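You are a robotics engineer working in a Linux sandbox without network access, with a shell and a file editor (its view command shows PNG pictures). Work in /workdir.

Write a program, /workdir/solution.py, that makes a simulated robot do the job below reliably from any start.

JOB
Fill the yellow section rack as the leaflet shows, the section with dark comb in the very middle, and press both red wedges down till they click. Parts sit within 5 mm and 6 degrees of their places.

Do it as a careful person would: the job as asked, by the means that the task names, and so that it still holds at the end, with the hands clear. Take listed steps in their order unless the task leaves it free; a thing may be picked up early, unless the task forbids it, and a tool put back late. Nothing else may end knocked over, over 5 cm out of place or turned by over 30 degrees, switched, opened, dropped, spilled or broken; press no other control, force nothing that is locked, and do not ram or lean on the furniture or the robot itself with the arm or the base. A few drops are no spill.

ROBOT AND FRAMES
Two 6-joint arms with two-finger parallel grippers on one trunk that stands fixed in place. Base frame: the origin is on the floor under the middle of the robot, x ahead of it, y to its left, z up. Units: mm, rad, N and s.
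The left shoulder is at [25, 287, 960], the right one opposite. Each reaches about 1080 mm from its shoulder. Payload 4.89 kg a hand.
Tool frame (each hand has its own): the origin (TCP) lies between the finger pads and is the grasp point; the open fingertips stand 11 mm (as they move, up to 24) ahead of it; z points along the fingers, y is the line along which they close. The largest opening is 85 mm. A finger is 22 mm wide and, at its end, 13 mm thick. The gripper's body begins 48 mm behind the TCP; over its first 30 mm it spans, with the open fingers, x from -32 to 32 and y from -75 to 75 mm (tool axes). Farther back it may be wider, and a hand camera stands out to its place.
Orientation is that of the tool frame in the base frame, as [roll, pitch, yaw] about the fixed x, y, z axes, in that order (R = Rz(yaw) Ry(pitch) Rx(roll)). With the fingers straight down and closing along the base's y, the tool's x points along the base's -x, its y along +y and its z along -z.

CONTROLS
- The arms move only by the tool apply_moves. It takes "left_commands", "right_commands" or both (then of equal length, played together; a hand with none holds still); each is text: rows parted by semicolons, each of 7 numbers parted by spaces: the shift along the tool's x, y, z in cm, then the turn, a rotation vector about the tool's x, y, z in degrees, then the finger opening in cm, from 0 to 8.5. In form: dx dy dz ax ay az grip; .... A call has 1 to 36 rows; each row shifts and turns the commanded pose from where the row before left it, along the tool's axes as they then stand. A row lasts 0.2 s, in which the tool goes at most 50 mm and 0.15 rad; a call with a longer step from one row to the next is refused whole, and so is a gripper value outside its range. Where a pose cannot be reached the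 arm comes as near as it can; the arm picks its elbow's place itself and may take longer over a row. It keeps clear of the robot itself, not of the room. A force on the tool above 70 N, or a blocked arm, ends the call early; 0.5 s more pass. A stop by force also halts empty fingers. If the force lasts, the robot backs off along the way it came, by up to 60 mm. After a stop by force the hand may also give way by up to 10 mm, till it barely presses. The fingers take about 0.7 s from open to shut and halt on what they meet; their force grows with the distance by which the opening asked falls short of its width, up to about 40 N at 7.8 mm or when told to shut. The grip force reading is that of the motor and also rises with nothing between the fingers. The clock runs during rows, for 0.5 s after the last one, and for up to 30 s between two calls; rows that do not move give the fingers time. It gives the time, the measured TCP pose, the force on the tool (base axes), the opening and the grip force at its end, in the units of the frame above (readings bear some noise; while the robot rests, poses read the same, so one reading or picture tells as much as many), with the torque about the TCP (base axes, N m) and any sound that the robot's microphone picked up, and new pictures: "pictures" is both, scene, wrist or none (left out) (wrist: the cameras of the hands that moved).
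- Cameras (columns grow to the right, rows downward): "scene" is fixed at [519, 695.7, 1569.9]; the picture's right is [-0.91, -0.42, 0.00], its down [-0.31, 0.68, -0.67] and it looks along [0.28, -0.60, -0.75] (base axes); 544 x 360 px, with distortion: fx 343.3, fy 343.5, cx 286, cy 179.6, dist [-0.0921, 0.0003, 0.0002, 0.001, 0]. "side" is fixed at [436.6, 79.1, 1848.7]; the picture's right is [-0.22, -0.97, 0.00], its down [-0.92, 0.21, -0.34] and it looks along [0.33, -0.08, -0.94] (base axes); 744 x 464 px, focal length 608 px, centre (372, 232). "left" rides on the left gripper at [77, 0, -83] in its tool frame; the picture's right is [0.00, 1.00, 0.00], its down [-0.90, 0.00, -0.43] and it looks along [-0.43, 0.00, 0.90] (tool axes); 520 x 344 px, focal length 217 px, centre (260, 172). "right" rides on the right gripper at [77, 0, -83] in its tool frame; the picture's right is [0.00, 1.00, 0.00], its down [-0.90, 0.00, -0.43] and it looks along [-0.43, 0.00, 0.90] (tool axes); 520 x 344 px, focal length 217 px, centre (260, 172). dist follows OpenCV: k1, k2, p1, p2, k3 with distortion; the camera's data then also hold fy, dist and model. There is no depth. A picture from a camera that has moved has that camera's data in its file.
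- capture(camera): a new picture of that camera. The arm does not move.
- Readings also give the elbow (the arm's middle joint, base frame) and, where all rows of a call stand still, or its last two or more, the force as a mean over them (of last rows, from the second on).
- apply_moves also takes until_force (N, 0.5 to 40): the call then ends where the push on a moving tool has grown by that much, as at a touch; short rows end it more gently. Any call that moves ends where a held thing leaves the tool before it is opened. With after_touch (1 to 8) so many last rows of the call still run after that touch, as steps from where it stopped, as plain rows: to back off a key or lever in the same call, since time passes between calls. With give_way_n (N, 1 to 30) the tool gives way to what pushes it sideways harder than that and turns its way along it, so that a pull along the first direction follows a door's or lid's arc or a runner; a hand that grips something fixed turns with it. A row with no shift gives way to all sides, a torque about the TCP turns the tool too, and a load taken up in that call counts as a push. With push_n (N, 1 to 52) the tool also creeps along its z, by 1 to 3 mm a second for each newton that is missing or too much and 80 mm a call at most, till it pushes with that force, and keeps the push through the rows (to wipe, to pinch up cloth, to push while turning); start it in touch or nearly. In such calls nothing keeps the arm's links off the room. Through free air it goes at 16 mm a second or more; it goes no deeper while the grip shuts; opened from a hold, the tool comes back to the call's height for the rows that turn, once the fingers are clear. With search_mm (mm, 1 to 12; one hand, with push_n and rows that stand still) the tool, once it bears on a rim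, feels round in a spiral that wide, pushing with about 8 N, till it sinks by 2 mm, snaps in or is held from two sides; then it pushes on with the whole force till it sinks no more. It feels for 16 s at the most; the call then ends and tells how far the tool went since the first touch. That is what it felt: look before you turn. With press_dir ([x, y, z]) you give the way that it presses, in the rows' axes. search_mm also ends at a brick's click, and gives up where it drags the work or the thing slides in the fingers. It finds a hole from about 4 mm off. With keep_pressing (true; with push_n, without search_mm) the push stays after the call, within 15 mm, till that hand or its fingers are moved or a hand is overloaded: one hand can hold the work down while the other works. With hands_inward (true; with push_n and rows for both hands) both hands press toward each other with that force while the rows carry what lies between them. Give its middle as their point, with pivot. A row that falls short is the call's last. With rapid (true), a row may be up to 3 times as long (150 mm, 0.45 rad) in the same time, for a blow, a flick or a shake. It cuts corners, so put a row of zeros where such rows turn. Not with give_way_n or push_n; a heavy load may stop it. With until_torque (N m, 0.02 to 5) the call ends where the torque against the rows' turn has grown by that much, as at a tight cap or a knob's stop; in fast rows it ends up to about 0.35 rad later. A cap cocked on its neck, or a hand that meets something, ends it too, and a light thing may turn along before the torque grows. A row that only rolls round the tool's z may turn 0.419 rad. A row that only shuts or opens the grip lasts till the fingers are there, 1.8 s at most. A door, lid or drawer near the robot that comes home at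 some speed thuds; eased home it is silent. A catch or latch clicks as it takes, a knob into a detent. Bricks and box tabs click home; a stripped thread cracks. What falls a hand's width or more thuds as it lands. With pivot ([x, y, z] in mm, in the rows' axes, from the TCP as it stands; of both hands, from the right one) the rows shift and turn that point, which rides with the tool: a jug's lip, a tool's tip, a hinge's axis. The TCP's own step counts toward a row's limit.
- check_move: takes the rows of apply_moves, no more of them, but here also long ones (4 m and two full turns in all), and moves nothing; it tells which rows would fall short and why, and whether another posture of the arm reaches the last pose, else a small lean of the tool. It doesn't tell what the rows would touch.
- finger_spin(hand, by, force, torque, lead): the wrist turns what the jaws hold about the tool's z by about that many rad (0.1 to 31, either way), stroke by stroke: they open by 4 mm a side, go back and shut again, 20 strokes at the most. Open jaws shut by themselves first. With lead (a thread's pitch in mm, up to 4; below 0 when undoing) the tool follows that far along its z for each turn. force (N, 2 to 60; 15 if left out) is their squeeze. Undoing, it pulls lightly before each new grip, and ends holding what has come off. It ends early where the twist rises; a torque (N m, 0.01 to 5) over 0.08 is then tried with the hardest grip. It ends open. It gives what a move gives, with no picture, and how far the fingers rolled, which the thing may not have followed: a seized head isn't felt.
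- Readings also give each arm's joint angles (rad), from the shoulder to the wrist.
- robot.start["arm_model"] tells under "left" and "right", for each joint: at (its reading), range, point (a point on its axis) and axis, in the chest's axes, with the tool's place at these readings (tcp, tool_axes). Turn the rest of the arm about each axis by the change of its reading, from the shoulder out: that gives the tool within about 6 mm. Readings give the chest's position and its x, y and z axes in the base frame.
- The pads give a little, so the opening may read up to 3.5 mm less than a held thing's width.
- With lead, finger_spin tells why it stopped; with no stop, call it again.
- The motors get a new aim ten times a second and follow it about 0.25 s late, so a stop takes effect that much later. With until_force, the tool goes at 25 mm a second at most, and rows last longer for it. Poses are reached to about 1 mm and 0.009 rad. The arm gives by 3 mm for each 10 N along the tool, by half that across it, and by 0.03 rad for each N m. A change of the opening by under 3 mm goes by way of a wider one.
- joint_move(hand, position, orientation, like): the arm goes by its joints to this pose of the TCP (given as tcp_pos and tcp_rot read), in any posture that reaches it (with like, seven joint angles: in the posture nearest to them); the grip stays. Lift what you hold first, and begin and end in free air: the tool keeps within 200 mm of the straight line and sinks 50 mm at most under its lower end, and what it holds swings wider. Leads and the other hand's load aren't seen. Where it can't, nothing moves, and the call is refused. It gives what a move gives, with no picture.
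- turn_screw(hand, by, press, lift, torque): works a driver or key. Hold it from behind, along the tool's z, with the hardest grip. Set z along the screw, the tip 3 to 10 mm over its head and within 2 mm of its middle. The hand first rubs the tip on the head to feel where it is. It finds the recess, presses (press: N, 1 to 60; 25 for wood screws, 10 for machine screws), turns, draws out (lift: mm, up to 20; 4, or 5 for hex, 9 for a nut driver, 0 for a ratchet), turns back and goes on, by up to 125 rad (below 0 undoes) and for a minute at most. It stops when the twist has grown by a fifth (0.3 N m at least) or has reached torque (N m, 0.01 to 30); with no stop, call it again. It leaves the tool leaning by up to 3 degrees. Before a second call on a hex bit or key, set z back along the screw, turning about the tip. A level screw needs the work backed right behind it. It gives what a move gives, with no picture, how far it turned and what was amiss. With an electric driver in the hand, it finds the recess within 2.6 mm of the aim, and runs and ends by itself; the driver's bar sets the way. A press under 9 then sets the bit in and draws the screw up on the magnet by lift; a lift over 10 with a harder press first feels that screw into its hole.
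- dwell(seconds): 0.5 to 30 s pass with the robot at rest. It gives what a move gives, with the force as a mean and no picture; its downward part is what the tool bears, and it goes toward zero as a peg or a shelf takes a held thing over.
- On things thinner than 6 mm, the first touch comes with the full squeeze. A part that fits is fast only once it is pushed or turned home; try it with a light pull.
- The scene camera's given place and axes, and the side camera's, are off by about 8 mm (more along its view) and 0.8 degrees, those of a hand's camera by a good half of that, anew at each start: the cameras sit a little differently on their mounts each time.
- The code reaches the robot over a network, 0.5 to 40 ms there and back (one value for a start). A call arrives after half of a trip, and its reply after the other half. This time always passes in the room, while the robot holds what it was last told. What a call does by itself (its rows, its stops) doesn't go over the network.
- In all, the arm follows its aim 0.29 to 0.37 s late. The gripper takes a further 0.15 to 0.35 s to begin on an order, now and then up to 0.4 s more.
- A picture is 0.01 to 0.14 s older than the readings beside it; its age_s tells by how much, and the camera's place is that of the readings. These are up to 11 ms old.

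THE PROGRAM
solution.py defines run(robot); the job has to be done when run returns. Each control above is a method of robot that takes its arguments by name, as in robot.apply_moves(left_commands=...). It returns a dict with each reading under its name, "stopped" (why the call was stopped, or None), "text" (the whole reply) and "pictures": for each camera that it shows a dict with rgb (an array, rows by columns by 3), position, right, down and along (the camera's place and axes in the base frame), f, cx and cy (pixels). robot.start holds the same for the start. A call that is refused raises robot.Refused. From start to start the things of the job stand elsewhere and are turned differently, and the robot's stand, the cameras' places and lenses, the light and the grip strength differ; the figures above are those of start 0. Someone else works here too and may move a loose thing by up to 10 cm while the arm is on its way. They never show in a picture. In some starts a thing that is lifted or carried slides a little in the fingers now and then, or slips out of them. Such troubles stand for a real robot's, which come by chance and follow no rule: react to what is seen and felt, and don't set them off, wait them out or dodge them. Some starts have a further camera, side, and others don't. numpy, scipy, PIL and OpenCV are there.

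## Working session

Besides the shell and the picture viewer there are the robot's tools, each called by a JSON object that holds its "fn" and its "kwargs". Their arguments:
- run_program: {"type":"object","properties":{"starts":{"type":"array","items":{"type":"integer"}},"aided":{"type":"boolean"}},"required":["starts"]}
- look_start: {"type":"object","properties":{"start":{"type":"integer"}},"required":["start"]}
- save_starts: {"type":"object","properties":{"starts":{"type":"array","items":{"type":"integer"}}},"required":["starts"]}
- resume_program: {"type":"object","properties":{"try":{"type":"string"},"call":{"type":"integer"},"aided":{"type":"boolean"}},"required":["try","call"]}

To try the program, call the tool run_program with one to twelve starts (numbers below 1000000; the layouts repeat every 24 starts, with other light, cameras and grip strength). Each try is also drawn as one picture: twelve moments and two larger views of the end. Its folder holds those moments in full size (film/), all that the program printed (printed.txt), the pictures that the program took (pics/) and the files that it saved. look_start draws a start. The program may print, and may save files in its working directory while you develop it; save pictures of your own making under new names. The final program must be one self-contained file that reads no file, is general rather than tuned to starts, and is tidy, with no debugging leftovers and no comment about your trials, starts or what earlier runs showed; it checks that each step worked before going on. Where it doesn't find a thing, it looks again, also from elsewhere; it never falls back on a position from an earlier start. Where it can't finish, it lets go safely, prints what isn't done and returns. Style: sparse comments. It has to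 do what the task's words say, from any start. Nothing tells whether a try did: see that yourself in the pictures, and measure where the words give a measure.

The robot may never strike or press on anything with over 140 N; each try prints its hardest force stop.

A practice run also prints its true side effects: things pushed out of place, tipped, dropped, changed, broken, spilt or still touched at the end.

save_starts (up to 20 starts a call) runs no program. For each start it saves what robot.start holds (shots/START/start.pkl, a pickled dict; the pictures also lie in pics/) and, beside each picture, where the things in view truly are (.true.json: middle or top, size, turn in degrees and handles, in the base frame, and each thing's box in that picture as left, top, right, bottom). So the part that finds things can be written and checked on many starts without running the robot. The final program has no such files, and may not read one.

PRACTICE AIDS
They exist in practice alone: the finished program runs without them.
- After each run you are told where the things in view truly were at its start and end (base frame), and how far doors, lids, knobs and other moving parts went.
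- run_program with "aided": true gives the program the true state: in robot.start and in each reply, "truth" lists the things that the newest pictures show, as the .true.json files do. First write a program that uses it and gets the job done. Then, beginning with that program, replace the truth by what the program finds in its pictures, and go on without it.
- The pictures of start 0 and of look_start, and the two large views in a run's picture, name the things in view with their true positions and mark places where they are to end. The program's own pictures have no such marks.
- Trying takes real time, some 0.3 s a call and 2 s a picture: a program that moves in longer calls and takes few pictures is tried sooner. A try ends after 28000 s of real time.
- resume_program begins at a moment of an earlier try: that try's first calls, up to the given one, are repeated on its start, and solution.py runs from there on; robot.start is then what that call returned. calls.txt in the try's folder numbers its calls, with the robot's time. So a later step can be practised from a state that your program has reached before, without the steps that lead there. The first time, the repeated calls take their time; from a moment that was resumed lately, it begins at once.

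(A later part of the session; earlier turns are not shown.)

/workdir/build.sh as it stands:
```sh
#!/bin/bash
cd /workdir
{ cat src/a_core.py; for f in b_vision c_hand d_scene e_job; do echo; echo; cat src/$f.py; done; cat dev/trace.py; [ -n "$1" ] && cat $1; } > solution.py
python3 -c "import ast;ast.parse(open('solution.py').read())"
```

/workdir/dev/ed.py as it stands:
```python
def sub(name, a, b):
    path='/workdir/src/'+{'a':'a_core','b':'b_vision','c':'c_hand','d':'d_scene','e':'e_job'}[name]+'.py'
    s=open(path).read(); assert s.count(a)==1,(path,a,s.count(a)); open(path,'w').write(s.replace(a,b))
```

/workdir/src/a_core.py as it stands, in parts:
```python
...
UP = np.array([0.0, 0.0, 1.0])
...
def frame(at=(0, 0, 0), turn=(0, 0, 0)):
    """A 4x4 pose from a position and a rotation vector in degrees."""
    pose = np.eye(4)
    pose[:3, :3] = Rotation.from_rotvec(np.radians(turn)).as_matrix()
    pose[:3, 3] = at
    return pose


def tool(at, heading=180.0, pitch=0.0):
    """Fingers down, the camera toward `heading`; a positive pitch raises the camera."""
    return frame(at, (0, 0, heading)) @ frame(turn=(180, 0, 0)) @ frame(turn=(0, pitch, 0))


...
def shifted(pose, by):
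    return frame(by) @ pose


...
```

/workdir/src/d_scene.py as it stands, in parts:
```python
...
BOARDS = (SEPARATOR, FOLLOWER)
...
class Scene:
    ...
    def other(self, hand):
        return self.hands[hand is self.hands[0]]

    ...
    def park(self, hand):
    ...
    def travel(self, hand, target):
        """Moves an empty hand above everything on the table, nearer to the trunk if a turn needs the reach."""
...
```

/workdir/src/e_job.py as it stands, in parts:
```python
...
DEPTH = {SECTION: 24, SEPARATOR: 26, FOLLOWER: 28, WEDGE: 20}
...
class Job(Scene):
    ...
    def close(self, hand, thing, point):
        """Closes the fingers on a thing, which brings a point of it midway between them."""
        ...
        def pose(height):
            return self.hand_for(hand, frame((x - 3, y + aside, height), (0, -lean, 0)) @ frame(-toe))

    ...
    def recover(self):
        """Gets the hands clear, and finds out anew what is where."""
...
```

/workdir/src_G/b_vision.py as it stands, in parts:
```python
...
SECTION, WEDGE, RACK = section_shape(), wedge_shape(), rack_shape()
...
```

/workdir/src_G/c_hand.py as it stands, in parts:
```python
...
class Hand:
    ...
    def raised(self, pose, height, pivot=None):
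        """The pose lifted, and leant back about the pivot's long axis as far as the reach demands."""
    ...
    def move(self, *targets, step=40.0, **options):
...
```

```bash
cd /workdir; grep -n -v "^confirm\|^candidates\|  fits\|picture" runs/030_start124/printed.txt | cut -c1-210 | sed -n 1,110p; tail -3 runs/030_start124/printed.txt | cut -c1-100
```

```text
1:   [1 l t=468.4 n=2  p=[957.4, 309.6, 976.5] r=[-2.05, -8.75, -72.15] F=[-0.4, 0.3, 0.0] M=[0.0, 0.01, -0.02] w=38.3 g=0.0  ]
2:   [2 r t=469.4 n=2  p=[561.1, -379.2, 1048.3] r=[0.32, 0.11, -0.09] F=[0.4, 0.0, -0.5] M=[-0.02, -0.01, -0.01] w=85.0 g=0.0  ]
3:   [3 l t=472.5 n=12  p=[601.0, 159.8, 998.0] r=[-6.44, -44.89, -15.54] F=[1.4, -1.4, -0.6] M=[0.03, 0.02, 0.01] w=85.4 g=0.0  ]
5:   [5 l t=475.4 n=11  p=[753.5, 88.4, 942.0] r=[-0.31, 8.19, 3.87] F=[-0.3, 0.2, -0.3] M=[0.02, 0.0, -0.04] w=85.4 g=0.0  ]
7:   [7 l t=477.5 n=6  p=[761.6, -54.6, 942.9] r=[-0.18, 8.08, 3.86] F=[0.5, 0.2, 0.3] M=[0.03, -0.02, -0.03] w=85.4 g=0.1  ]
11:seated section 0.92 307 [63.4, 110.2, 18.1][-0.35, -0.37, -0.16]
13:seated section 0.83 299 [64.9, 1.4, 17.7][-0.08, -0.82, 0.17]
15:seated section 0.9 305 [64.6, -107.7, 17.9][0.26, -0.04, 0.08]
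17:seated section 0.88 313 [13.9, -110.0, 17.6][0.55, -0.53, 0.31]
19:seated section 0.85 353 [13.0, -1.3, 17.6][0.73, -0.84, -0.04]
21:seated section 0.93 337 [12.8, 108.8, 17.7][-0.34, -1.2, -0.35]
23:seated separator 0.86 654 [-13.7, 0.4, -1.1][0.09, -0.16, -0.02]
24:   [9 l t=481.4 n=11  p=[688.5, 280.0, 1040.6] r=[-0.21, -0.11, -0.03] F=[0.2, -0.3, -0.2] M=[0.01, 0.0, -0.04] w=85.4 g=0.0  ]
26:   [11 l t=483.5 n=7  p=[881.8, 278.8, 1039.6] r=[0.31, -9.91, -0.06] F=[0.3, -1.0, -0.8] M=[0.01, -0.01, -0.02] w=85.4 g=0.0  ]
28:   [13 l t=487.4 n=16  p=[791.1, 350.4, 989.9] r=[-8.15, 8.04, 89.56] F=[-0.4, -0.5, 0.0] M=[0.03, 0.0, 0.02] w=85.4 g=0.0  ]
30:   [15 l t=493.7 n=28  p=[731.7, 34.7, 938.9] r=[8.15, 8.04, -89.56] F=[0.4, -0.5, 0.2] M=[0.02, 0.02, 0.04] w=85.4 g=0.0  ]
32:   [17 l t=495.6 n=6  p=[859.6, 99.9, 949.2] r=[-0.07, 0.07, -89.82] F=[-0.2, 0.8, 0.3] M=[-0.03, 0.0, -0.01] w=85.4 g=0.0  ]
34:   [19 l t=497.7 n=7  p=[789.5, 249.8, 1000.1] r=[7.86, 7.53, -89.88] F=[0.3, 0.1, 0.5] M=[-0.03, 0.01, -0.01] w=85.4 g=0.0  ]
36:   [21 l t=501.4 n=15  p=[561.6, 380.1, 1051.2] r=[0.32, -0.12, -0.32] F=[-0.9, -0.4, -0.4] M=[-0.04, 0.01, 0.01] w=85.4 g=0.0  ]
37:   [22 r t=503.4 n=7  p=[690.5, -279.3, 1040.1] r=[-0.03, 0.0, -0.09] F=[0.0, -0.2, 0.6] M=[0.0, 0.0, 0.02] w=85.0 g=0.2  ]
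39:   [24 r t=505.5 n=7  p=[879.6, -280.3, 1041.0] r=[0.07, -10.2, 0.44] F=[-0.7, 0.6, 0.2] M=[0.01, -0.03, -0.04] w=85.0 g=0.0  ]
41:   [26 r t=509.4 n=16  p=[789.3, -349.7, 989.4] r=[7.73, 7.85, -89.91] F=[0.6, -0.4, -0.6] M=[0.02, -0.02, -0.02] w=85.0 g=0.0  ]
43:   [28 r t=515.8 n=28  p=[732.9, -4.4, 939.7] r=[-7.76, 8.08, 89.72] F=[0.8, -0.1, 0.9] M=[0.0, 0.01, -0.02] w=85.0 g=0.0  ]
45:   [30 r t=517.6 n=6  p=[860.4, -101.8, 950.6] r=[-0.07, -0.25, 89.99] F=[-0.7, 0.2, -0.6] M=[0.02, 0.0, 0.02] w=85.0 g=0.0  ]
47:   [32 r t=519.7 n=7  p=[789.7, -248.9, 1001.2] r=[-7.63, 7.76, 89.86] F=[0.8, -0.2, 0.5] M=[-0.02, -0.02, -0.02] w=85.0 g=0.1  ]
61:STEP section 1 of row 3 missing fetch 1
62:grasp left <section [971.8, 319.7, 848.0][0.0, 0.0, -1.53] sup=0.95/740> 1.4 [-0.  8. -3.] 20.0
63:   [34 r t=531.6 n=15  p=[559.9, -379.8, 1048.3] r=[-0.02, 0.17, -0.09] F=[-0.2, -0.8, -0.1] M=[0.02, -0.03, 0.01] w=85.0 g=0.1  ]
64:   [35 l t=535.5 n=16  p=[970.9, 328.8, 897.9] r=[-13.33, -18.33, -91.08] F=[-0.5, 0.1, 0.6] M=[0.01, -0.05, 0.0] w=53.0 g=0.1  ]
67:   [37 l t=536.9 n=3  p=[970.7, 326.2, 876.5] r=[-15.88, -15.61, -90.45] F=[0.6, -0.6, -0.4] M=[-0.03, 0.0, 0.01] w=53.0 g=0.1  ]
68:   [38 l t=537.9 n=1  p=[971.7, 327.4, 875.7] r=[-15.79, -15.7, -90.43] F=[-0.6, 0.9, -1.1] M=[0.0, 0.01, 0.01] w=53.0 g=0.1  ]
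69:   [39 l t=540.8 n=11 5 p=[974.4, 326.5, 845.8] r=[-15.97, -15.52, -90.47] F=[-0.3, -0.7, 0.3] M=[0.02, -0.01, 0.03] w=53.0 g=0.0  ]
70:   [40 l t=541.8 n=2  p=[972.4, 326.2, 844.3] r=[-15.97, -15.52, -90.47] F=[0.4, -0.7, -0.4] M=[0.0, 0.0, -0.01] w=53.0 g=0.1  ]
71:   [41 l t=543.2 n=2  p=[972.4, 326.3, 844.4] r=[-15.97, -15.52, -90.47] F=[0.3, 0.7, -0.2] M=[0.0, 0.01, -0.01] w=42.6 g=8.6  ]
72:   [42 l t=544.0 n=1  p=[972.4, 326.3, 844.4] r=[-15.97, -15.52, -90.47] F=[-0.6, -0.5, 0.2] M=[-0.01, -0.01, 0.0] w=42.6 g=8.3  ]
73:   [43 l t=546.1 n=7  p=[968.3, 326.4, 868.5] r=[-15.02, -17.08, -90.74] F=[-0.8, 0.8, 0.1] M=[0.02, -0.01, 0.0] w=42.6 g=8.7  ]
74:   [44 l t=548.1 n=7  p=[960.2, 326.7, 972.8] r=[-10.84, -20.02, -91.53] F=[0.1, -0.5, -1.4] M=[-0.03, 0.0, 0.0] w=42.6 g=7.9  ]
75:   [45 l t=552.9 n=21  p=[683.6, 127.4, 975.6] r=[-15.21, -16.3, -84.9] F=[0.4, 0.7, -0.5] M=[0.03, 0.01, -0.01] w=42.6 g=8.7  ]
79:   [47 l t=554.2 n=2  p=[674.9, 122.7, 973.2] r=[-11.83, -18.75, -86.13] F=[0.0, 0.0, -0.5] M=[0.03, 0.04, -0.01] w=42.6 g=8.8  ]
80:   [48 l t=560.0 n=26 3 p=[674.9, 121.2, 871.4] r=[-11.83, -18.75, -86.13] F=[-0.1, -0.7, 0.3] M=[0.01, 0.03, 0.01] w=42.6 g=8.2  ]
81:   [49 l t=561.4 n=4  p=[677.1, 126.6, 870.4] r=[-11.97, -18.89, -86.1] F=[0.0, -1.3, -0.7] M=[-0.06, 0.02, 0.02] w=42.6 g=8.5  ]
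82:   [50 l t=562.2 n=1  p=[678.1, 127.0, 870.0] r=[-11.86, -18.8, -86.01] F=[-0.1, -0.9, 0.1] M=[-0.03, 0.0, 0.06] w=42.6 g=8.2  ]
83:   [51 l t=563.7 n=4 2.5 p=[677.9, 126.6, 866.2] r=[-11.83, -18.75, -86.13] F=[-1.3, -0.9, -0.1] M=[-0.03, 0.0, 0.03] w=42.6 g=8.2  ]
84:toe [-62.8 109.  -77.8]
85:   [52 l t=565.1 n=2  p=[677.9, 126.6, 866.2] r=[-11.83, -18.75, -86.13] F=[0.6, 0.8, -0.7] M=[-0.02, -0.01, 0.01] w=46.7 g=0.0  ]
86:   [53 l t=566.5 n=4  p=[677.4, 127.0, 921.4] r=[-11.83, -18.75, -86.13] F=[-0.4, -0.1, 0.2] M=[0.0, 0.02, 0.01] w=46.7 g=0.1  ]
90:seated section 0.98 127 [-39.6, 108.8, 17.7][-0.39, 0.29, -0.0]
91:STEP section 2 of row 3 missing fetch 1
92:grasp right <section [846.1, -294.0, 848.0][0.0, 0.0, 4.59] sup=0.97/545> 112.3 [ 0.  0. -2.] 0.0
93:   [55 l t=570.4 n=15  p=[559.9, 379.8, 1049.0] r=[0.09, -0.11, -0.21] F=[-0.5, 0.4, -0.1] M=[0.01, 0.01, 0.0] w=46.7 g=0.1  ]
94:   [56 r t=574.2 n=16  p=[846.4, -294.9, 902.2] r=[-0.35, 0.19, 94.51] F=[-0.1, -0.7, -0.2] M=[-0.04, 0.0, 0.0] w=53.1 g=0.1  ]
97:   [58 r t=575.8 n=4  p=[846.4, -293.8, 878.7] r=[-0.06, -0.35, 94.51] F=[0.4, -0.4, 0.0] M=[-0.02, 0.0, 0.0] w=53.1 g=0.0  ]
98:   [59 r t=578.6 n=11 5 p=[847.2, -293.8, 845.5] r=[-0.06, -0.35, 94.51] F=[-0.5, -0.7, 0.3] M=[0.0, 0.02, 0.03] w=53.1 g=0.1  ]
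99:   [60 r t=579.4 n=1  p=[845.0, -293.5, 845.2] r=[-0.06, -0.35, 94.51] F=[-0.5, -0.3, 0.9] M=[-0.02, 0.01, 0.0] w=53.1 g=0.0  ]
100:   [61 r t=580.2 n=1  p=[847.0, -294.0, 845.8] r=[-0.06, -0.35, 94.51] F=[-0.3, 0.7, 0.7] M=[-0.01, -0.01, 0.02] w=53.1 g=0.0  ]
101:   [62 r t=581.7 n=2  p=[846.9, -294.1, 845.9] r=[-0.06, -0.35, 94.4] F=[0.6, 0.6, 0.9] M=[0.0, -0.02, 0.01] w=42.5 g=8.3  ]
102:   [63 r t=582.5 n=1  p=[847.0, -294.1, 845.9] r=[-0.06, -0.35, 94.4] F=[0.6, 0.3, 0.1] M=[-0.01, -0.01, 0.0] w=42.5 g=9.0  ]
103:   [64 r t=584.3 n=6  p=[846.8, -293.0, 870.2] r=[-0.06, -0.35, 94.4] F=[-0.9, 1.0, -0.6] M=[-0.02, -0.01, -0.01] w=42.5 g=8.7  ]
104:   [65 r t=586.3 n=7  p=[847.1, -295.4, 975.8] r=[0.31, -0.14, 94.4] F=[-0.4, 0.9, -0.6] M=[-0.02, 0.01, -0.04] w=42.5 g=9.3  ]
105:   [66 r t=590.2 n=16  p=[694.6, -77.8, 975.0] r=[-0.24, -0.53, 93.88] F=[-0.2, -0.1, 0.0] M=[-0.02, 0.05, 0.01] w=42.5 g=8.7  ]
109:   [68 r t=592.2 n=6  p=[682.3, 6.6, 975.9] r=[-3.56, -4.63, 93.39] F=[-0.6, -0.4, -0.3] M=[0.0, 0.02, -0.02] w=42.5 g=8.1  ]
110:   [69 r t=598.2 n=27 3 p=[680.8, 7.1, 867.2] r=[-3.56, -4.63, 93.39] F=[0.1, 0.0, 0.6] M=[-0.04, -0.01, 0.01] w=42.5 g=8.3  ]
111:   [70 r t=599.4 n=3  p=[684.7, 10.5, 868.6] r=[-3.56, -4.63, 93.39] F=[-0.8, -0.4, -0.2] M=[0.01, -0.02, 0.0] w=42.5 g=8.3  ]
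112:   [71 r t=600.9 n=4 2.5 p=[684.9, 10.5, 864.4] r=[-3.56, -4.63, 93.39] F=[0.4, 0.9, -0.1] M=[0.03, 0.01, -0.01] w=42.5 g=8.9  ]
113:toe [-62.8  -0.  -81.3]
114:   [72 r t=602.3 n=2  p=[684.9, 10.5, 864.5] r=[-3.56, -4.63, 93.39] F=[0.4, 1.1, -0.2] M=[-0.01, -0.01, 0.02] w=46.7 g=0.1  ]
115:   [73 r t=603.7 n=4  p=[685.4, 11.6, 920.0] r=[-3.56, -4.63, 93.39] F=[-0.1, -0.1, 0.2] M=[-0.03, 0.0, 0.0] w=46.7 g=0.0  ]
119:seated section 0.97 147 [-41.8, 0.0, 17.3][0.03, -0.66, -0.51]
120:STEP section 3 of row 3 missing fetch 1
121:grasp right <section [921.1, -204.0, 848.0][0.0, 0.0, 4.75] sup=0.91/946> 26.3 [ 0.  0. -2.] 0.0
122:   [75 r t=606.6 n=10  p=[920.9, -204.4, 900.8] r=[-0.03, 0.16, 94.69] F=[-0.3, 0.2, -0.1] M=[-0.03, -0.02, -0.03] w=52.9 g=0.1  ]
125:   [77 r t=607.9 n=3  p=[920.5, -204.3, 878.3] r=[-0.07, 0.21, 94.69] F=[1.1, 0.7, 0.3] M=[-0.01, 0.04, -0.03] w=52.9 g=0.1  ]
126:   [78 r t=610.7 n=11 5 p=[922.0, -203.8, 846.2] r=[-0.07, 0.21, 94.69] F=[0.1, -0.5, 0.1] M=[-0.01, 0.0, 0.0] w=52.9 g=0.2  ]
127:   [79 r t=613.0 n=2  p=[922.0, -203.7, 846.3] r=[-0.07, 0.21, 94.69] F=[-0.2, -1.0, 0.6] M=[-0.01, 0.03, -0.02] w=42.4 g=8.7  ]
128:   [80 r t=613.8 n=1  p=[922.0, -203.7, 846.3] r=[-0.07, 0.21, 94.69] F=[0.6, -0.2, 0.4] M=[0.03, 0.0, -0.01] w=42.4 g=8.9  ]
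129:   [81 r t=615.6 n=6  p=[921.9, -203.9, 869.8] r=[-0.07, 0.21, 94.69] F=[-0.4, 0.6, -0.3] M=[0.02, -0.01, -0.05] w=42.4 g=9.1  ]
130:   [82 r t=618.1 n=9  p=[916.9, -203.8, 977.2] r=[-2.01, -1.7, 94.74] F=[-0.3, -0.1, 0.5] M=[-0.01, -0.02, 0.02] w=42.4 g=9.1  ]
131:   [83 r t=621.9 n=16  p=[698.0, -96.6, 976.8] r=[-0.02, -0.3, 93.71] F=[0.1, -0.1, -0.6] M=[-0.04, 0.02, 0.02] w=42.4 g=8.8  ]
135:   [85 r t=623.1 n=2  p=[689.3, -102.4, 976.1] r=[-3.36, -3.77, 93.66] F=[-0.3, 0.1, -0.3] M=[0.01, 0.04, -0.04] w=42.4 g=8.4  ]
136:   [86 r t=625.3 n=8 3 p=[689.4, -102.1, 953.5] r=[-3.36, -3.77, 93.66] F=[0.8, 0.2, 0.2] M=[0.02, 0.03, 0.01] w=42.4 g=8.4  ]
137:   [87 r t=626.5 n=3  p=[689.5, -98.1, 952.3] r=[-3.36, -3.77, 93.66] F=[-0.2, 0.2, -1.0] M=[-0.03, -0.01, -0.02] w=42.4 g=8.4  ]
138:   [88 r t=631.6 n=22 3 p=[689.8, -97.8, 868.9] r=[-3.36, -3.77, 93.66] F=[-0.5, 0.3, 0.0] M=[-0.03, 0.01, -0.04] w=42.4 g=8.4  ]
139:   [89 r t=632.6 n=2  p=[691.6, -97.4, 868.4] r=[-3.36, -3.77, 93.66] F=[0.5, -0.2, -1.2] M=[0.04, 0.0, -0.01] w=42.4 g=8.9  ]
140:   [90 r t=633.4 n=1  p=[692.8, -97.8, 868.3] r=[-3.36, -3.77, 93.66] F=[0.7, -0.9, 0.3] M=[-0.01, 0.0, 0.0] w=42.4 g=8.5  ]
141:   [91 r t=634.3 n=1  p=[692.8, -97.7, 868.4] r=[-3.36, -3.77, 93.66] F=[0.4, 0.0, 0.2] M=[0.01, -0.01, 0.01] w=42.4 g=9.1  ]
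142:   [92 r t=635.1 n=1  p=[691.8, -97.4, 868.5] r=[-3.36, -3.77, 93.66] F=[0.9, 0.4, -0.1] M=[0.01, -0.02, -0.02] w=42.4 g=8.8  ]
143:   [93 r t=635.9 n=1  p=[691.8, -97.4, 868.4] r=[-3.36, -3.77, 93.66] F=[0.5, 0.3, 0.0] M=[0.01, -0.04, -0.01] w=42.4 g=8.8  ]
144:   [94 r t=637.5 n=5 2.5 p=[691.8, -97.6, 864.2] r=[-3.36, -3.77, 93.66] F=[0.3, 0.2, 0.4] M=[0.0, 0.01, -0.03] w=42.4 g=8.4  ]
145:toe [ -63.4 -108.6  -82.3]
146:   [95 r t=638.8 n=2  p=[691.4, -98.5, 864.0] r=[-3.36, -3.77, 93.66] F=[0.4, -0.4, -1.1] M=[0.04, 0.01, 0.0] w=46.7 g=0.1  ]
147:   [96 r t=640.2 n=4  p=[691.9, -97.5, 919.1] r=[-3.36, -3.77, 93.66] F=[0.5, 0.3, 0.1] M=[0.0, 0.0, 0.01] w=46.7 g=0.2  ]
151:seated section 0.95 133 [-39.4, -109.0, 17.2][0.03, -0.98, -0.02]
152:STEP follower board after row 3 missing fetch 1
153:grasp left <follower board [887.2, 34.0, 836.0][0.0, 0.0, 1.24] sup=0.82/1909> 44.9 [ 0. 36. -5.] 15.0
154:   [98 r t=644.3 n=16  p=[560.5, -380.4, 1051.1] r=[-0.38, -0.29, 0.2] F=[-0.3, 0.0, 0.1] M=[0.02, 0.01, 0.0] w=46.7 g=0.0  ]
155:   [99 l t=648.2 n=16  p=[887.8, 71.4, 886.4] r=[-12.04, 11.88, 90.88] F=[0.7, 0.3, -0.2] M=[0.01, 0.02, 0.0] w=26.3 g=0.0  ]
158:   [101 l t=649.5 n=3  p=[886.7, 70.9, 867.8] r=[-12.04, 11.88, 90.82] F=[0.7, 0.4, 0.2] M=[0.0, 0.03, 0.0] w=26.3 g=0.1  ]
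159:   [102 l t=652.7 n=13 5 p=[887.3, 70.6, 831.7] r=[-12.04, 11.88, 90.82] F=[-0.2, 0.1, 0.0] M=[0.01, 0.04, -0.03] w=26.3 g=0.0  ]
160:   [103 l t=654.3 n=2  p=[887.3, 70.6, 831.9] r=[-11.72, 11.48, 90.87] F=[0.1, 0.1, 0.1] M=[0.02, 0.0, -0.03] w=12.1 g=22.1  ]
161:   [104 l t=655.1 n=1  p=[887.3, 70.6, 831.9] r=[-11.72, 11.48, 90.87] F=[-0.5, 0.8, -0.1] M=[0.0, 0.01, -0.03] w=12.1 g=22.1  ]
162:   [105 l t=657.0 n=6  p=[887.1, 70.0, 855.6] r=[-11.62, 11.39, 90.87] F=[-0.5, 0.9, -1.1] M=[0.05, -0.01, 0.01] w=12.1 g=22.2  ]
163:   [106 l t=659.0 n=7  p=[887.3, 70.8, 955.3] r=[-11.82, 11.83, 90.88] F=[0.2, -0.7, -0.8] M=[0.05, 0.0, -0.02] w=12.1 g=21.3  ]
164:   [107 l t=662.2 n=13  p=[652.1, 47.0, 955.3] r=[-12.23, 11.35, 93.03] F=[0.0, 1.2, -0.9] M=[0.06, 0.01, 0.0] w=12.1 g=21.6  ]
166:   [109 r t=664.9 n=10  p=[600.6, -149.7, 999.0] r=[9.67, -44.06, 22.33] F=[-0.4, 1.0, -0.5] M=[0.01, 0.01, 0.05] w=84.8 g=0.1  ]
170:   [111 l t=666.2 n=2  p=[654.2, 43.9, 951.2] r=[-11.17, 10.36, 93.63] F=[0.0, -0.8, -1.6] M=[0.07, -0.02, -0.01] w=12.1 g=22.2  ]
171:   [112 l t=667.7 n=4  p=[654.3, 43.9, 951.3] r=[-11.17, 10.36, 93.63] F=[0.8, -0.5, -2.0] M=[0.01, 0.0, 0.01] w=12.1 g=21.6  ]
172:   [113 l t=669.7 n=7 3 p=[655.1, 43.4, 932.0] r=[-11.17, 10.36, 93.63] F=[0.0, -0.6, -1.8] M=[0.05, 0.03, -0.01] w=12.1 g=22.0  ]
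175:slide [[0.0, -0.2, -0.1], [0.0, -0.2, -0.6]]
176:   [115 l t=671.1 n=3  p=[658.0, 43.8, 930.0] r=[-11.17, 10.36, 93.63] F=[-0.6, 0.4, -1.4] M=[0.05, 0.02, 0.01] w=12.1 g=21.5  ]
177:   [116 l t=671.9 n=1  p=[658.8, 43.5, 929.5] r=[-11.08, 10.45, 93.62] F=[1.0, 0.1, -1.8] M=[0.06, 0.0, -0.02] w=12.1 g=21.9  ]
   [198 l t=796.4 n=15  p=[559.7, 379.9, 1051.1] r=[-0.09, -0.0, 0.21] F=[-0.2, 0.1, 0.0] M=[0.02, 0
The rack is filled and both wedges have clicked.
                                                                                                    
```

View /workdir/runs/030_start124/film.png

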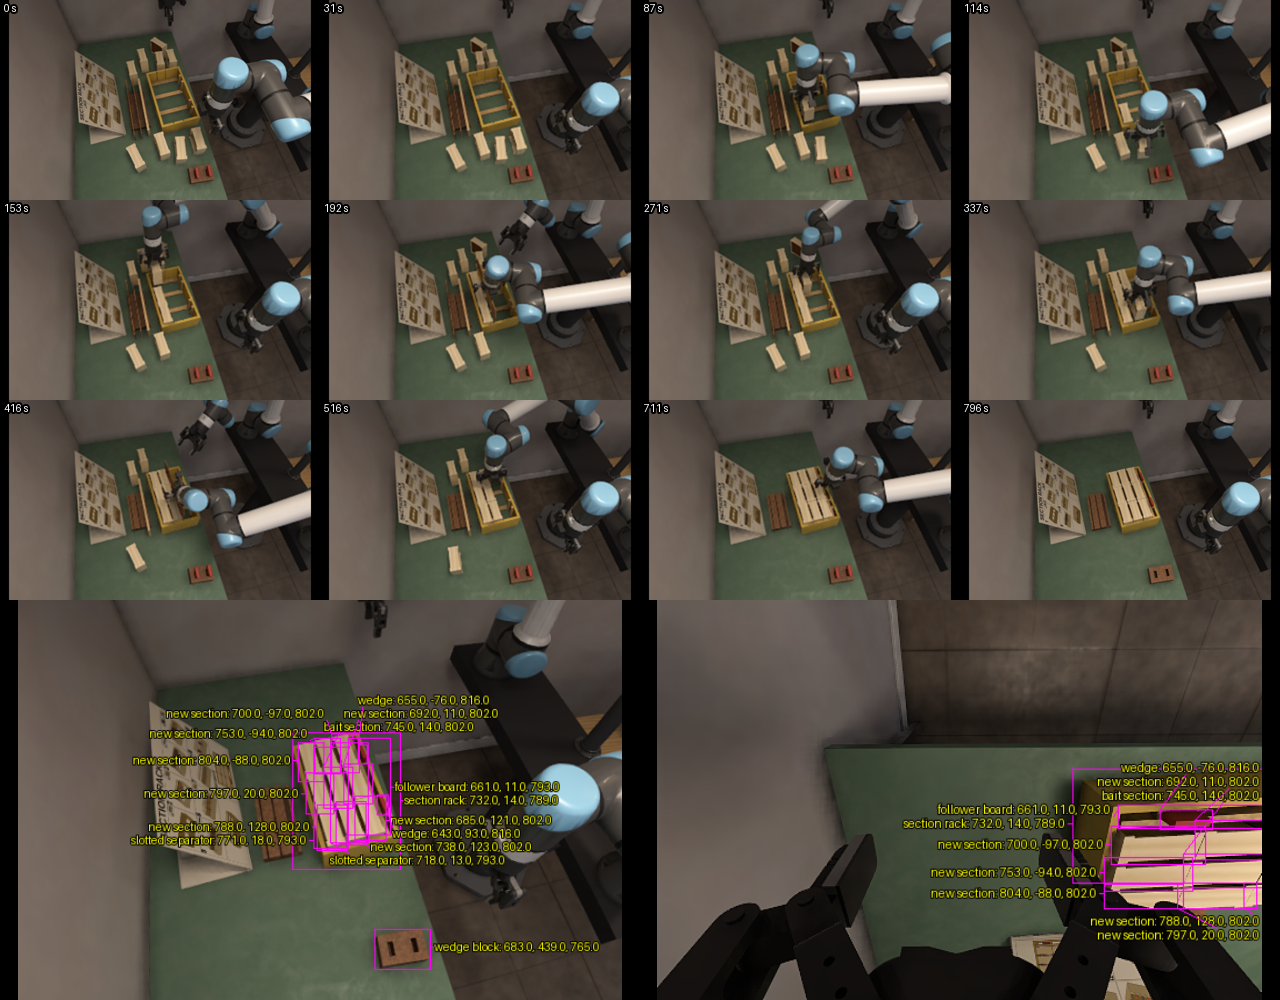

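```bash
cd /workdir/dev && python3 - <<'EOF'
from ed import sub
sub('e', '''        if shape is WEDGE:
            options = [(0, 180, 0, 0)]
        elif shape is SECTION:
            options = [(0, s * 90, pitch, abs(pitch)) for pitch in range(-24, 25, 4)]
        else:
            options = [(s * along, s * 270, pitch, along / 2.5 + pitch)
                       for along in range(30, 131, 10) for pitch in range(15, 46, 5)]
        return [(cost, tool((0, along, 0.6 * max(pitch - 25, 0) - DEPTH[shape]), heading, pitch) @ frame((0, 0, -tip)))
                for along, heading, pitch, cost in options]
''', '''        if shape is WEDGE:
            options = [(0, 180, 0, 0, 0)]
        elif shape is SECTION:
            options = [(0, s * 90, pitch, lean, abs(pitch) + 8 * lean)
                       for pitch in range(-24, 25, 4) for lean in (0, 6, 10, 14)]
        else:
            options = [(s * along, s * 270, pitch, 0, along / 2.5 + pitch)
                       for along in range(30, 131, 10) for pitch in range(15, 46, 5)]
        for along, heading, pitch, lean, cost in options:
            tips = tool((0, along, 0.6 * max(pitch - 25, 0) - DEPTH[shape]), heading, pitch)
            yield cost, frame(turn=(0, -lean, 0)) @ tips @ frame((0, 0, -tip))
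''')
sub('e', '''        above = shifted(target, (DEPTH[shape] + 8) * UP)
        hand.move(above, step=12)
''', '''        above = shifted(target, (DEPTH[shape] + 8) * (UP - target[2, 1] * target[:3, 1]))
        hand.move(above, step=12)
''')
sub('e', '''        self.close(hand, thing, (0, 0, -DEPTH[shape]))
''', '''        self.close(hand, thing, (0, 0, -DEPTH[shape] * (shape in BOARDS)))
''')
EOF
cat > b3.py <<'EOF'
_grasps = Job.grasps
def grasps(self, thing, hand):
    want = {8: 14, 9: 10, 10: 6}.get(len(self.placed))
    for cost, g in _grasps(self, thing, hand):
        lean = abs(np.degrees(np.arcsin(g[2, 1])))
        if thing.shape is not SECTION or abs(lean - want) < 1: yield cost, g
Job.grasps = grasps
def body(job):
    job.mishap = np.array([957., 309, 976])
    job.recover()
EOF
cd ..; python3 dev/mkres2.py 029_start124 306 dev/b3.py
```

```text
(no output)
```

{"fn": "resume_program", "kwargs": {"try": "028_start124", "call": 291}}

```text
start 124: the program ran to its end; ended at 800 s after 197 calls; force stops 0; side effects: none; picture: runs/031_start124/film.png
truly, at the start (base frame, mm): section rack middle [731.0, 14.0, 789.0], turned -86.0 degrees; new section middle [661.0, 288.0, 794.0], turned -90.0 degrees; new section middle [755.0, 314.0, 794.0], turned -98.0 degrees; new section middle [837.0, 276.0, 794.0], turned -83.0 degrees; new section middle [965.0, 308.0, 794.0], turned -72.0 degrees; bait section middle [727.0, -382.0, 794.0], turned -53.0 degrees; new section middle [671.0, -252.0, 794.0], turned -89.0 degrees; new section middle [745.0, -248.0, 794.0], turned -92.0 degrees; new section middle [846.0, -294.0, 794.0], turned -85.0 degrees; new section middle [921.0, -204.0, 794.0], turned -85.0 degrees;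 slotted separator middle [927.0, 35.0, 790.0], turned -89.0 degrees; slotted separator middle [962.0, 36.0, 790.0], turned -89.0 degrees; follower board middle [890.0, 34.0, 791.0], turned -89.0 degrees; wedge middle [655.0, 441.0, 794.0], turned -94.0 degrees; wedge middle [711.0, 437.0, 794.0], turned -94.0 degrees; wedge block middle [683.0, 439.0, 765.0], turned -94.0 degrees
truly, at the end (base frame, mm): section rack middle [732.0, 14.0, 789.0], turned -86.0 degrees; new section middle [788.0, 128.0, 802.0], turned -86.0 degrees; new section middle [796.0, 20.0, 802.0], turned -86.0 degrees; new section middle [737.0, 123.0, 802.0], turned -86.0 degrees; new section middle [683.0, 120.0, 802.0], turned -86.0 degrees; bait section middle [745.0, 14.0, 802.0], turned -86.0 degrees; new section middle [803.0, -88.0, 802.0], turned -86.0 degrees; new section middle [753.0, -94.0, 802.0], turned -86.0 degrees; new section middle [690.0, 12.0, 802.0], turned -86.0 degrees; new section middle [698.0, -96.0, 802.0], turned -86.0 degrees; slotted separator middle [770.0, 18.0, 793.0], turned -86.0 degrees; slotted separator middle [718.0, 14.0, 793.0], turned -86.0 degrees; follower board middle [661.0, 9.0, 793.0], turned -86.0 degrees; wedge middle [643.0, 94.0, 816.0], turned -86.0 degrees; wedge middle [654.0, -76.0, 816.0], turned -86.0 degrees; wedge block middle [683.0, 439.0, 765.0], turned -94.0 degrees
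```

```bash
cd /workdir; sed -n '/STEP section 1 of row 3/,/STEP follower/p' runs/031_start124/printed.txt | grep -v "picture" | cut -c1-170
```

```text
STEP section 1 of row 3 missing fetch 1
grasp left <section [971.9, 319.7, 848.0][0.0, 0.0, -1.43] sup=0.95/740> 56.6 [ 0.  0. -2.] 14.0
   [34 r t=533.7 n=15  p=[560.3, -380.5, 1047.9] r=[0.02, 0.06, 0.21] F=[-0.5, 0.3, 0.4] M=[-0.01, -0.03, 0.0] w=85.0 g=0.2  ]
   [35 l t=537.5 n=16  p=[972.3, 318.6, 900.5] r=[11.07, -11.38, -91.08] F=[-0.6, 0.0, 0.0] M=[0.0, 0.0, -0.04] w=53.0 g=0.0  ]
confirm 1 <section [971.9, 319.5, 848.0][0.0, 0.0, -1.64] sup=0.99/147>
   [37 l t=539.1 n=4  p=[965.2, 319.0, 876.4] r=[11.08, -11.36, -90.96] F=[-0.2, 0.3, -0.2] M=[-0.02, -0.02, 0.01] w=53.0 g=0.0  ]
   [38 l t=541.9 n=11 5 p=[972.6, 319.9, 845.8] r=[11.08, -11.36, -90.96] F=[-0.2, 0.1, -0.6] M=[0.02, 0.01, -0.02] w=53.0 g=0.1  ]
   [39 l t=543.3 n=2  p=[972.7, 320.0, 845.8] r=[10.27, -11.17, -90.96] F=[-0.4, 0.5, -0.3] M=[-0.01, -0.01, 0.02] w=41.9 g=7.9  ]
   [40 l t=544.1 n=1  p=[972.7, 320.0, 845.8] r=[10.27, -11.17, -90.96] F=[-0.1, 0.2, 0.3] M=[-0.03, -0.02, 0.0] w=41.9 g=8.3  ]
   [41 l t=546.0 n=6  p=[972.6, 320.0, 870.3] r=[10.27, -11.17, -90.96] F=[0.7, -0.2, -1.0] M=[0.01, -0.02, 0.0] w=41.9 g=8.4  ]
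   [42 l t=548.0 n=7  p=[971.3, 319.5, 975.5] r=[10.27, -11.17, -90.96] F=[-0.6, -0.5, -0.1] M=[0.02, 0.02, 0.01] w=41.9 g=8.1  ]
   [43 l t=552.6 n=20  p=[683.8, 122.2, 974.2] r=[10.81, -10.56, -85.78] F=[0.7, -0.6, 0.0] M=[-0.03, 0.03, 0.02] w=41.9 g=8.6  ]
confirm 1 <rack [732.1, 14.2, 838.0][0.0, 0.0, 3.83] sup=0.98/213>
  fits [(0.97)] 112 [0.1, 0.0, -0.9][0.03, 0.1, -0.01]
   [45 l t=553.9 n=2  p=[675.4, 116.4, 976.4] r=[14.11, -13.54, -85.01] F=[-0.6, -0.2, -0.4] M=[-0.04, 0.03, -0.03] w=41.9 g=8.3  ]
   [46 l t=559.7 n=26 3 p=[674.6, 115.8, 875.7] r=[14.02, -13.65, -85.11] F=[0.8, 0.2, -0.5] M=[0.01, 0.02, 0.03] w=41.9 g=8.2  ]
   [47 l t=560.9 n=3  p=[679.0, 120.1, 875.1] r=[13.93, -13.57, -85.12] F=[0.2, -1.1, -0.1] M=[0.0, 0.0, -0.01] w=41.9 g=8.7  ]
   [48 l t=561.7 n=1  p=[679.0, 120.1, 875.2] r=[14.02, -13.47, -85.08] F=[0.1, -0.7, -0.2] M=[-0.01, -0.03, 0.03] w=41.9 g=8.4  ]
   [49 l t=562.6 n=1  p=[678.1, 120.2, 875.4] r=[14.02, -13.65, -85.11] F=[-0.7, -0.7, 0.3] M=[-0.01, 0.0, -0.04] w=41.9 g=8.3  ]
   [50 l t=564.2 n=5 2.5 p=[677.9, 120.2, 870.9] r=[13.93, -13.57, -85.12] F=[-0.9, 0.4, -0.6] M=[-0.02, 0.01, 0.0] w=41.9 g=8.4  ]
toe [-63.6 109.  -75.2]
   [51 l t=565.6 n=2  p=[677.9, 120.2, 870.9] r=[13.93, -13.57, -85.12] F=[0.0, -0.9, 0.9] M=[0.02, 0.0, 0.0] w=45.6 g=0.1  ]
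   [52 l t=567.0 n=4  p=[677.7, 120.5, 926.7] r=[13.93, -13.57, -85.12] F=[0.8, -0.7, 0.7] M=[0.0, 0.0, -0.02] w=45.6 g=0.0  ]
confirm 1 <rack [731.9, 14.4, 838.0][0.0, 0.0, 3.82] sup=0.99/149>
  fits [(0.66)] 115 [0.0, -0.5, -0.2][-0.33, 0.34, -0.23]
  fits [(0.66), (0.66), (0.47), (0.52), (0.56), (0.35), (0.95)] 110 [-6.3, -0.5, -0.1][-0.35, 0.22, 0.15]
seated section 0.95 110 [-45.7, 108.6, 17.9][-0.35, 0.22, 0.15]
STEP section 2 of row 3 missing fetch 1
grasp right <section [845.9, -294.0, 848.0][0.0, 0.0, 4.58] sup=0.96/540> 152.1 [ 0.  0. -2.] 10.0
   [54 l t=571.3 n=15  p=[560.0, 380.8, 1049.5] r=[-0.09, -0.17, -0.32] F=[0.3, 0.6, -0.2] M=[0.0, 0.03, 0.0] w=45.6 g=0.0  ]
   [55 r t=575.1 n=16  p=[846.9, -295.2, 901.5] r=[-7.95, -8.38, 94.02] F=[0.0, 0.9, 0.2] M=[0.0, 0.02, 0.02] w=52.8 g=0.0  ]
confirm 1 <section [846.1, -293.6, 848.0][0.0, 0.0, 4.67] sup=0.95/135>
   [57 r t=576.7 n=4  p=[841.1, -294.1, 877.4] r=[-7.47, -8.14, 94.6] F=[-0.1, 0.0, 1.0] M=[-0.02, -0.01, -0.01] w=52.8 g=0.0  ]
   [58 r t=579.5 n=11 5 p=[846.5, -293.4, 846.7] r=[-7.47, -8.14, 94.6] F=[0.2, 0.6, -0.2] M=[0.02, 0.03, -0.01] w=52.8 g=0.1  ]
   [59 r t=580.9 n=2  p=[846.5, -293.3, 846.8] r=[-7.47, -8.14, 94.6] F=[1.0, -0.7, 0.5] M=[-0.02, -0.03, 0.01] w=42.4 g=8.0  ]
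   [60 r t=581.8 n=1  p=[846.5, -293.3, 846.8] r=[-7.47, -8.14, 94.6] F=[0.1, 0.2, -0.4] M=[-0.01, 0.03, -0.02] w=42.4 g=7.9  ]
   [61 r t=583.6 n=6  p=[847.2, -293.4, 870.7] r=[-7.47, -8.14, 94.6] F=[0.0, 0.1, -0.3] M=[-0.04, 0.02, -0.01] w=42.4 g=8.1  ]
   [62 r t=585.6 n=7  p=[844.8, -294.3, 976.7] r=[-7.47, -8.14, 94.6] F=[-0.7, 1.0, -0.7] M=[-0.01, 0.0, 0.02] w=42.4 g=8.0  ]
   [63 r t=589.5 n=16  p=[697.7, -77.5, 976.9] r=[-7.75, -8.28, 93.56] F=[0.4, -0.1, -0.3] M=[-0.04, -0.01, 0.0] w=42.4 g=8.1  ]
confirm 1 <rack [732.1, 14.3, 838.0][0.0, 0.0, 3.8] sup=0.97/227>
  fits [(0.97)] 106 [1.0, 0.1, -0.7][-0.25, 0.7, -0.03]
   [65 r t=591.5 n=6  p=[681.2, 7.7, 976.9] r=[-11.04, -12.16, 93.58] F=[-0.5, -0.2, -0.6] M=[0.01, 0.01, -0.01] w=42.4 g=7.4  ]
   [66 r t=597.3 n=26 3 p=[680.7, 7.7, 874.6] r=[-11.04, -12.16, 93.58] F=[-0.4, 0.9, -0.5] M=[-0.02, 0.01, -0.04] w=42.4 g=8.5  ]
   [67 r t=598.5 n=3  p=[683.8, 12.0, 873.3] r=[-11.04, -12.16, 93.58] F=[0.1, 0.1, -0.5] M=[-0.01, -0.01, 0.01] w=42.4 g=7.4  ]
   [68 r t=599.4 n=1  p=[683.8, 12.0, 873.2] r=[-11.04, -12.16, 93.58] F=[-0.3, 0.4, 0.0] M=[0.01, -0.01, 0.02] w=42.4 g=7.5  ]
   [69 r t=600.2 n=1  p=[684.5, 10.5, 873.2] r=[-11.04, -12.16, 93.58] F=[-0.4, -0.6, -0.7] M=[0.0, 0.0, 0.02] w=42.4 g=7.3  ]
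   [70 r t=601.0 n=1  p=[684.7, 11.8, 873.1] r=[-11.04, -12.16, 93.58] F=[0.6, -0.3, -0.6] M=[-0.01, 0.0, 0.0] w=42.4 g=8.2  ]
   [71 r t=601.8 n=1  p=[683.8, 12.0, 872.8] r=[-11.04, -12.16, 93.58] F=[0.0, -0.1, -0.4] M=[0.0, -0.03, -0.02] w=42.4 g=7.7  ]
   [72 r t=603.2 n=4 2.5 p=[683.6, 11.8, 870.9] r=[-11.04, -12.16, 93.58] F=[0.5, -0.1, -0.7] M=[0.01, 0.01, 0.02] w=42.4 g=8.2  ]
toe [-63.5   0.4 -75.9]
   [73 r t=604.9 n=2  p=[683.7, 11.9, 869.6] r=[-10.51, -11.77, 93.61] F=[0.1, 0.3, 1.1] M=[0.01, -0.01, -0.01] w=46.5 g=0.0  ]
   [74 r t=606.3 n=4  p=[684.1, 12.8, 924.9] r=[-10.51, -11.77, 93.61] F=[0.3, -0.7, 0.0] M=[0.0, 0.01, 0.0] w=46.5 g=0.0  ]
confirm 1 <rack [732.2, 14.4, 838.0][0.0, 0.0, 3.81] sup=0.96/94>
  fits [(0.61)] 152 [0.9, -0.0, -1.6][0.06, 3.03, 1.07]
  fits [(0.61), (0.61), (0.3), (0.54), (0.38), (0.41), (0.55), (0.76), (0.65), (0.58), (0.54), (0.47), (0.99)] 133 [-4.5, -0.3, -1.0][-0.03, -0.05, 0.51]
seated section 0.99 133 [-43.9, 0.4, 17.0][-0.03, -0.05, 0.51]
STEP section 3 of row 3 missing fetch 1
grasp right <section [920.9, -204.1, 848.0][0.0, 0.0, 4.71] sup=0.91/941> 52.6 [ 0.  0. -2.] 6.0
   [76 r t=610.0 n=11  p=[920.7, -206.5, 902.5] r=[-4.86, -5.47, 94.68] F=[0.1, -0.8, -0.4] M=[-0.03, 0.03, -0.02] w=53.8 g=0.0  ]
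confirm 1 <section [921.1, -203.9, 848.0][0.0, 0.0, 4.68] sup=0.93/155>
   [78 r t=611.6 n=4  p=[918.4, -202.6, 877.7] r=[-4.71, -4.64, 94.72] F=[-0.7, 0.3, 0.5] M=[-0.01, 0.0, 0.02] w=53.8 g=0.0  ]
   [79 r t=612.4 n=1  p=[918.2, -204.1, 877.5] r=[-4.61, -4.73, 94.72] F=[0.5, -0.3, 0.5] M=[0.01, -0.01, -0.01] w=53.8 g=0.1  ]
   [80 r t=615.2 n=11 5 p=[921.1, -203.7, 845.8] r=[-4.61, -4.73, 94.72] F=[-0.5, -0.1, 0.1] M=[0.03, -0.01, 0.03] w=53.8 g=0.1  ]
   [81 r t=617.5 n=2  p=[921.1, -203.7, 846.0] r=[-4.61, -4.73, 94.72] F=[-0.2, -0.1, 0.6] M=[0.01, -0.01, 0.01] w=42.7 g=8.5  ]
   [82 r t=618.3 n=1  p=[921.1, -203.7, 846.0] r=[-4.61, -4.73, 94.72] F=[0.1, -0.4, 0.8] M=[0.0, -0.03, 0.0] w=42.7 g=8.2  ]
   [83 r t=620.1 n=6  p=[921.4, -203.7, 869.5] r=[-4.61, -4.73, 94.72] F=[0.4, 0.8, 0.4] M=[-0.03, -0.01, 0.01] w=42.7 g=8.1  ]
   [84 r t=622.4 n=8  p=[921.2, -203.5, 976.1] r=[-4.3, -4.58, 94.72] F=[0.6, 0.3, -0.1] M=[0.02, 0.01, 0.0] w=42.7 g=8.3  ]
   [85 r t=626.2 n=16  p=[697.6, -95.8, 975.7] r=[-4.77, -4.91, 93.62] F=[-0.5, -0.3, -0.1] M=[0.0, 0.01, 0.04] w=42.7 g=7.8  ]
confirm 1 <rack [732.2, 14.5, 838.0][0.0, 0.0, 3.76] sup=0.89/192>
  fits [(0.96)] 105 [1.3, 0.1, -0.7][-0.07, 0.51, -0.13]
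   [87 r t=627.4 n=2  p=[689.7, -101.8, 976.2] r=[-8.09, -8.42, 93.96] F=[-0.8, -0.3, -0.7] M=[0.03, -0.01, 0.03] w=42.7 g=8.4  ]
   [88 r t=629.6 n=8 3 p=[689.6, -101.0, 953.1] r=[-7.95, -8.37, 93.96] F=[0.2, -0.1, -0.8] M=[0.0, -0.01, 0.02] w=42.7 g=8.8  ]
   [89 r t=630.8 n=3  p=[689.5, -97.1, 951.5] r=[-8.0, -8.32, 93.85] F=[0.0, 0.3, -0.7] M=[0.02, -0.02, 0.0] w=42.7 g=8.2  ]
   [90 r t=635.6 n=21 3 p=[688.9, -97.0, 870.3] r=[-8.0, -8.32, 93.91] F=[-0.9, 0.6, 0.9] M=[0.02, -0.01, 0.0] w=42.7 g=8.8  ]
   [91 r t=636.7 n=2  p=[691.9, -97.4, 872.5] r=[-7.95, -8.37, 93.9] F=[-0.3, -0.2, -0.1] M=[0.02, 0.0, 0.01] w=42.7 g=8.6  ]
   [92 r t=637.5 n=1  p=[692.2, -96.5, 870.2] r=[-8.0, -8.32, 93.91] F=[0.9, 0.4, -0.2] M=[0.01, -0.02, -0.02] w=42.7 g=8.6  ]
   [93 r t=638.3 n=1  p=[691.3, -96.5, 872.0] r=[-8.0, -8.5, 93.83] F=[0.3, 0.4, 0.0] M=[0.02, 0.0, 0.01] w=42.7 g=8.7  ]
   [94 r t=640.0 n=5 2.5 p=[690.9, -96.7, 867.0] r=[-8.05, -8.28, 93.97] F=[-0.8, 0.6, 0.1] M=[-0.01, -0.02, 0.01] w=42.7 g=8.2  ]
toe [ -63.7 -108.6  -79. ]
   [95 r t=641.4 n=2  p=[690.9, -96.7, 867.0] r=[-8.0, -8.32, 93.85] F=[-0.3, -0.1, -0.2] M=[0.03, -0.01, -0.01] w=47.0 g=0.0  ]
   [96 r t=642.8 n=4  p=[690.8, -96.4, 921.9] r=[-8.0, -8.32, 93.85] F=[0.4, 0.5, 0.0] M=[-0.01, 0.01, 0.02] w=47.0 g=0.1  ]
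confirm 1 <rack [732.1, 14.4, 838.0][0.0, 0.0, 3.79] sup=0.83/158>
  fits [(0.89)] 133 [-2.0, 0.6, -1.5][0.15, -1.0, 0.47]
seated section 0.89 133 [-41.4, -108.0, 16.5][0.15, -1.0, 0.47]
STEP follower board after row 3 missing fetch 1
```

```bash
cd /workdir/dev && python3 - <<'EOF'
from ed import sub
sub('c', '''def gripper_boxes(opening, camera=True):
''', '''def way_out(pose):
    """The most upward direction that runs along the finger pads."""
    return UP - pose[2, 1] * pose[:3, 1]


def gripper_boxes(opening, camera=True):
''')
sub('e', '''(UP - target[2, 1] * target[:3, 1]))''', '''way_out(target))''')
sub('e', '''        hand.move(hand.raised(hand.pose, 55), step=20)
''', '''        hand.move(hand.raised(shifted(hand.pose, 55 * way_out(hand.pose)), 0), step=20)
''')
EOF
cat > b4.py <<'EOF'
def topple(job, t, far=15):
    hand = job.hands[bool(t.at[1] < 0)]
    job.park(job.other(hand)); hand.grip = 0
    at = lambda x: t.pose @ tool((x, 0, -8), 180, -30) @ frame((0, 0, -24))
    job.travel(hand, shifted(at(-45), 50 * UP)); hand.move(at(-45), step=15)
    hand.move(at(far), step=8)
    hand.move(hand.raised(shifted(hand.pose, (-40, 0, 0)), 80))
    job.mishap = t.at
def body(job):
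    job.recover()
    far = sorted((t for t in job.loose if t.shape is SECTION), key=lambda t: -t.at[0])
    topple(job, far[0], 20)
    job.recover()
EOF
cd ..; python3 dev/mkres2.py 029_start124 306 dev/b4.py
```

```text
(no output)
```

{"fn": "resume_program", "kwargs": {"try": "028_start124", "call": 291}}

```text
start 124: the program ran to its end; ended at 1168 s after 360 calls; force stops 0; side effects: none; picture: runs/032_start124/film.png
truly, at the start (base frame, mm): section rack middle [731.0, 14.0, 789.0], turned -86.0 degrees; new section middle [661.0, 288.0, 794.0], turned -90.0 degrees; new section middle [755.0, 314.0, 794.0], turned -98.0 degrees; new section middle [837.0, 276.0, 794.0], turned -83.0 degrees; new section middle [965.0, 308.0, 794.0], turned -72.0 degrees; bait section middle [727.0, -382.0, 794.0], turned -53.0 degrees; new section middle [671.0, -252.0, 794.0], turned -89.0 degrees; new section middle [745.0, -248.0, 794.0], turned -92.0 degrees; new section middle [846.0, -294.0, 794.0], turned -85.0 degrees; new section middle [921.0, -204.0, 794.0], turned -85.0 degrees; slotted separator middle [927.0, 35.0, 790.0], turned -89.0 degrees; slotted separator middle [962.0, 36.0, 790.0], turned -89.0 degrees; follower board middle [890.0, 34.0, 791.0], turned -89.0 degrees; wedge middle [655.0, 441.0, 794.0], turned -94.0 degrees; wedge middle [711.0, 437.0, 794.0], turned -94.0 degrees; wedge block middle [683.0, 439.0, 765.0], turned -94.0 degrees
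truly, at the end (base frame, mm): section rack middle [732.0, 14.0, 789.0], turned -86.0 degrees; new section middle [788.0, 128.0, 802.0], turned -86.0 degrees; new section middle [796.0, 20.0, 802.0], turned -86.0 degrees; new section middle [737.0, 124.0, 802.0], turned -86.0 degrees; new section middle [686.0, 121.0, 802.0], turned -86.0 degrees; bait section middle [745.0, 14.0, 802.0], turned -86.0 degrees; new section middle [803.0, -88.0, 802.0], turned -86.0 degrees; new section middle [753.0, -94.0, 802.0], turned -86.0 degrees; new section middle [691.0, 13.0, 802.0], turned -86.0 degrees; new section middle [700.0, -95.0, 802.0], turned -86.0 degrees; slotted separator middle [770.0, 18.0, 793.0], turned -86.0 degrees; slotted separator middle [718.0, 14.0, 793.0], turned -86.0 degrees; follower board middle [661.0, 11.0, 793.0], turned -86.0 degrees; wedge middle [643.0, 94.0, 816.0], turned -86.0 degrees; wedge middle [654.0, -76.0, 816.0], turned -86.0 degrees; wedge block middle [683.0, 439.0, 765.0], turned -94.0 degrees
```

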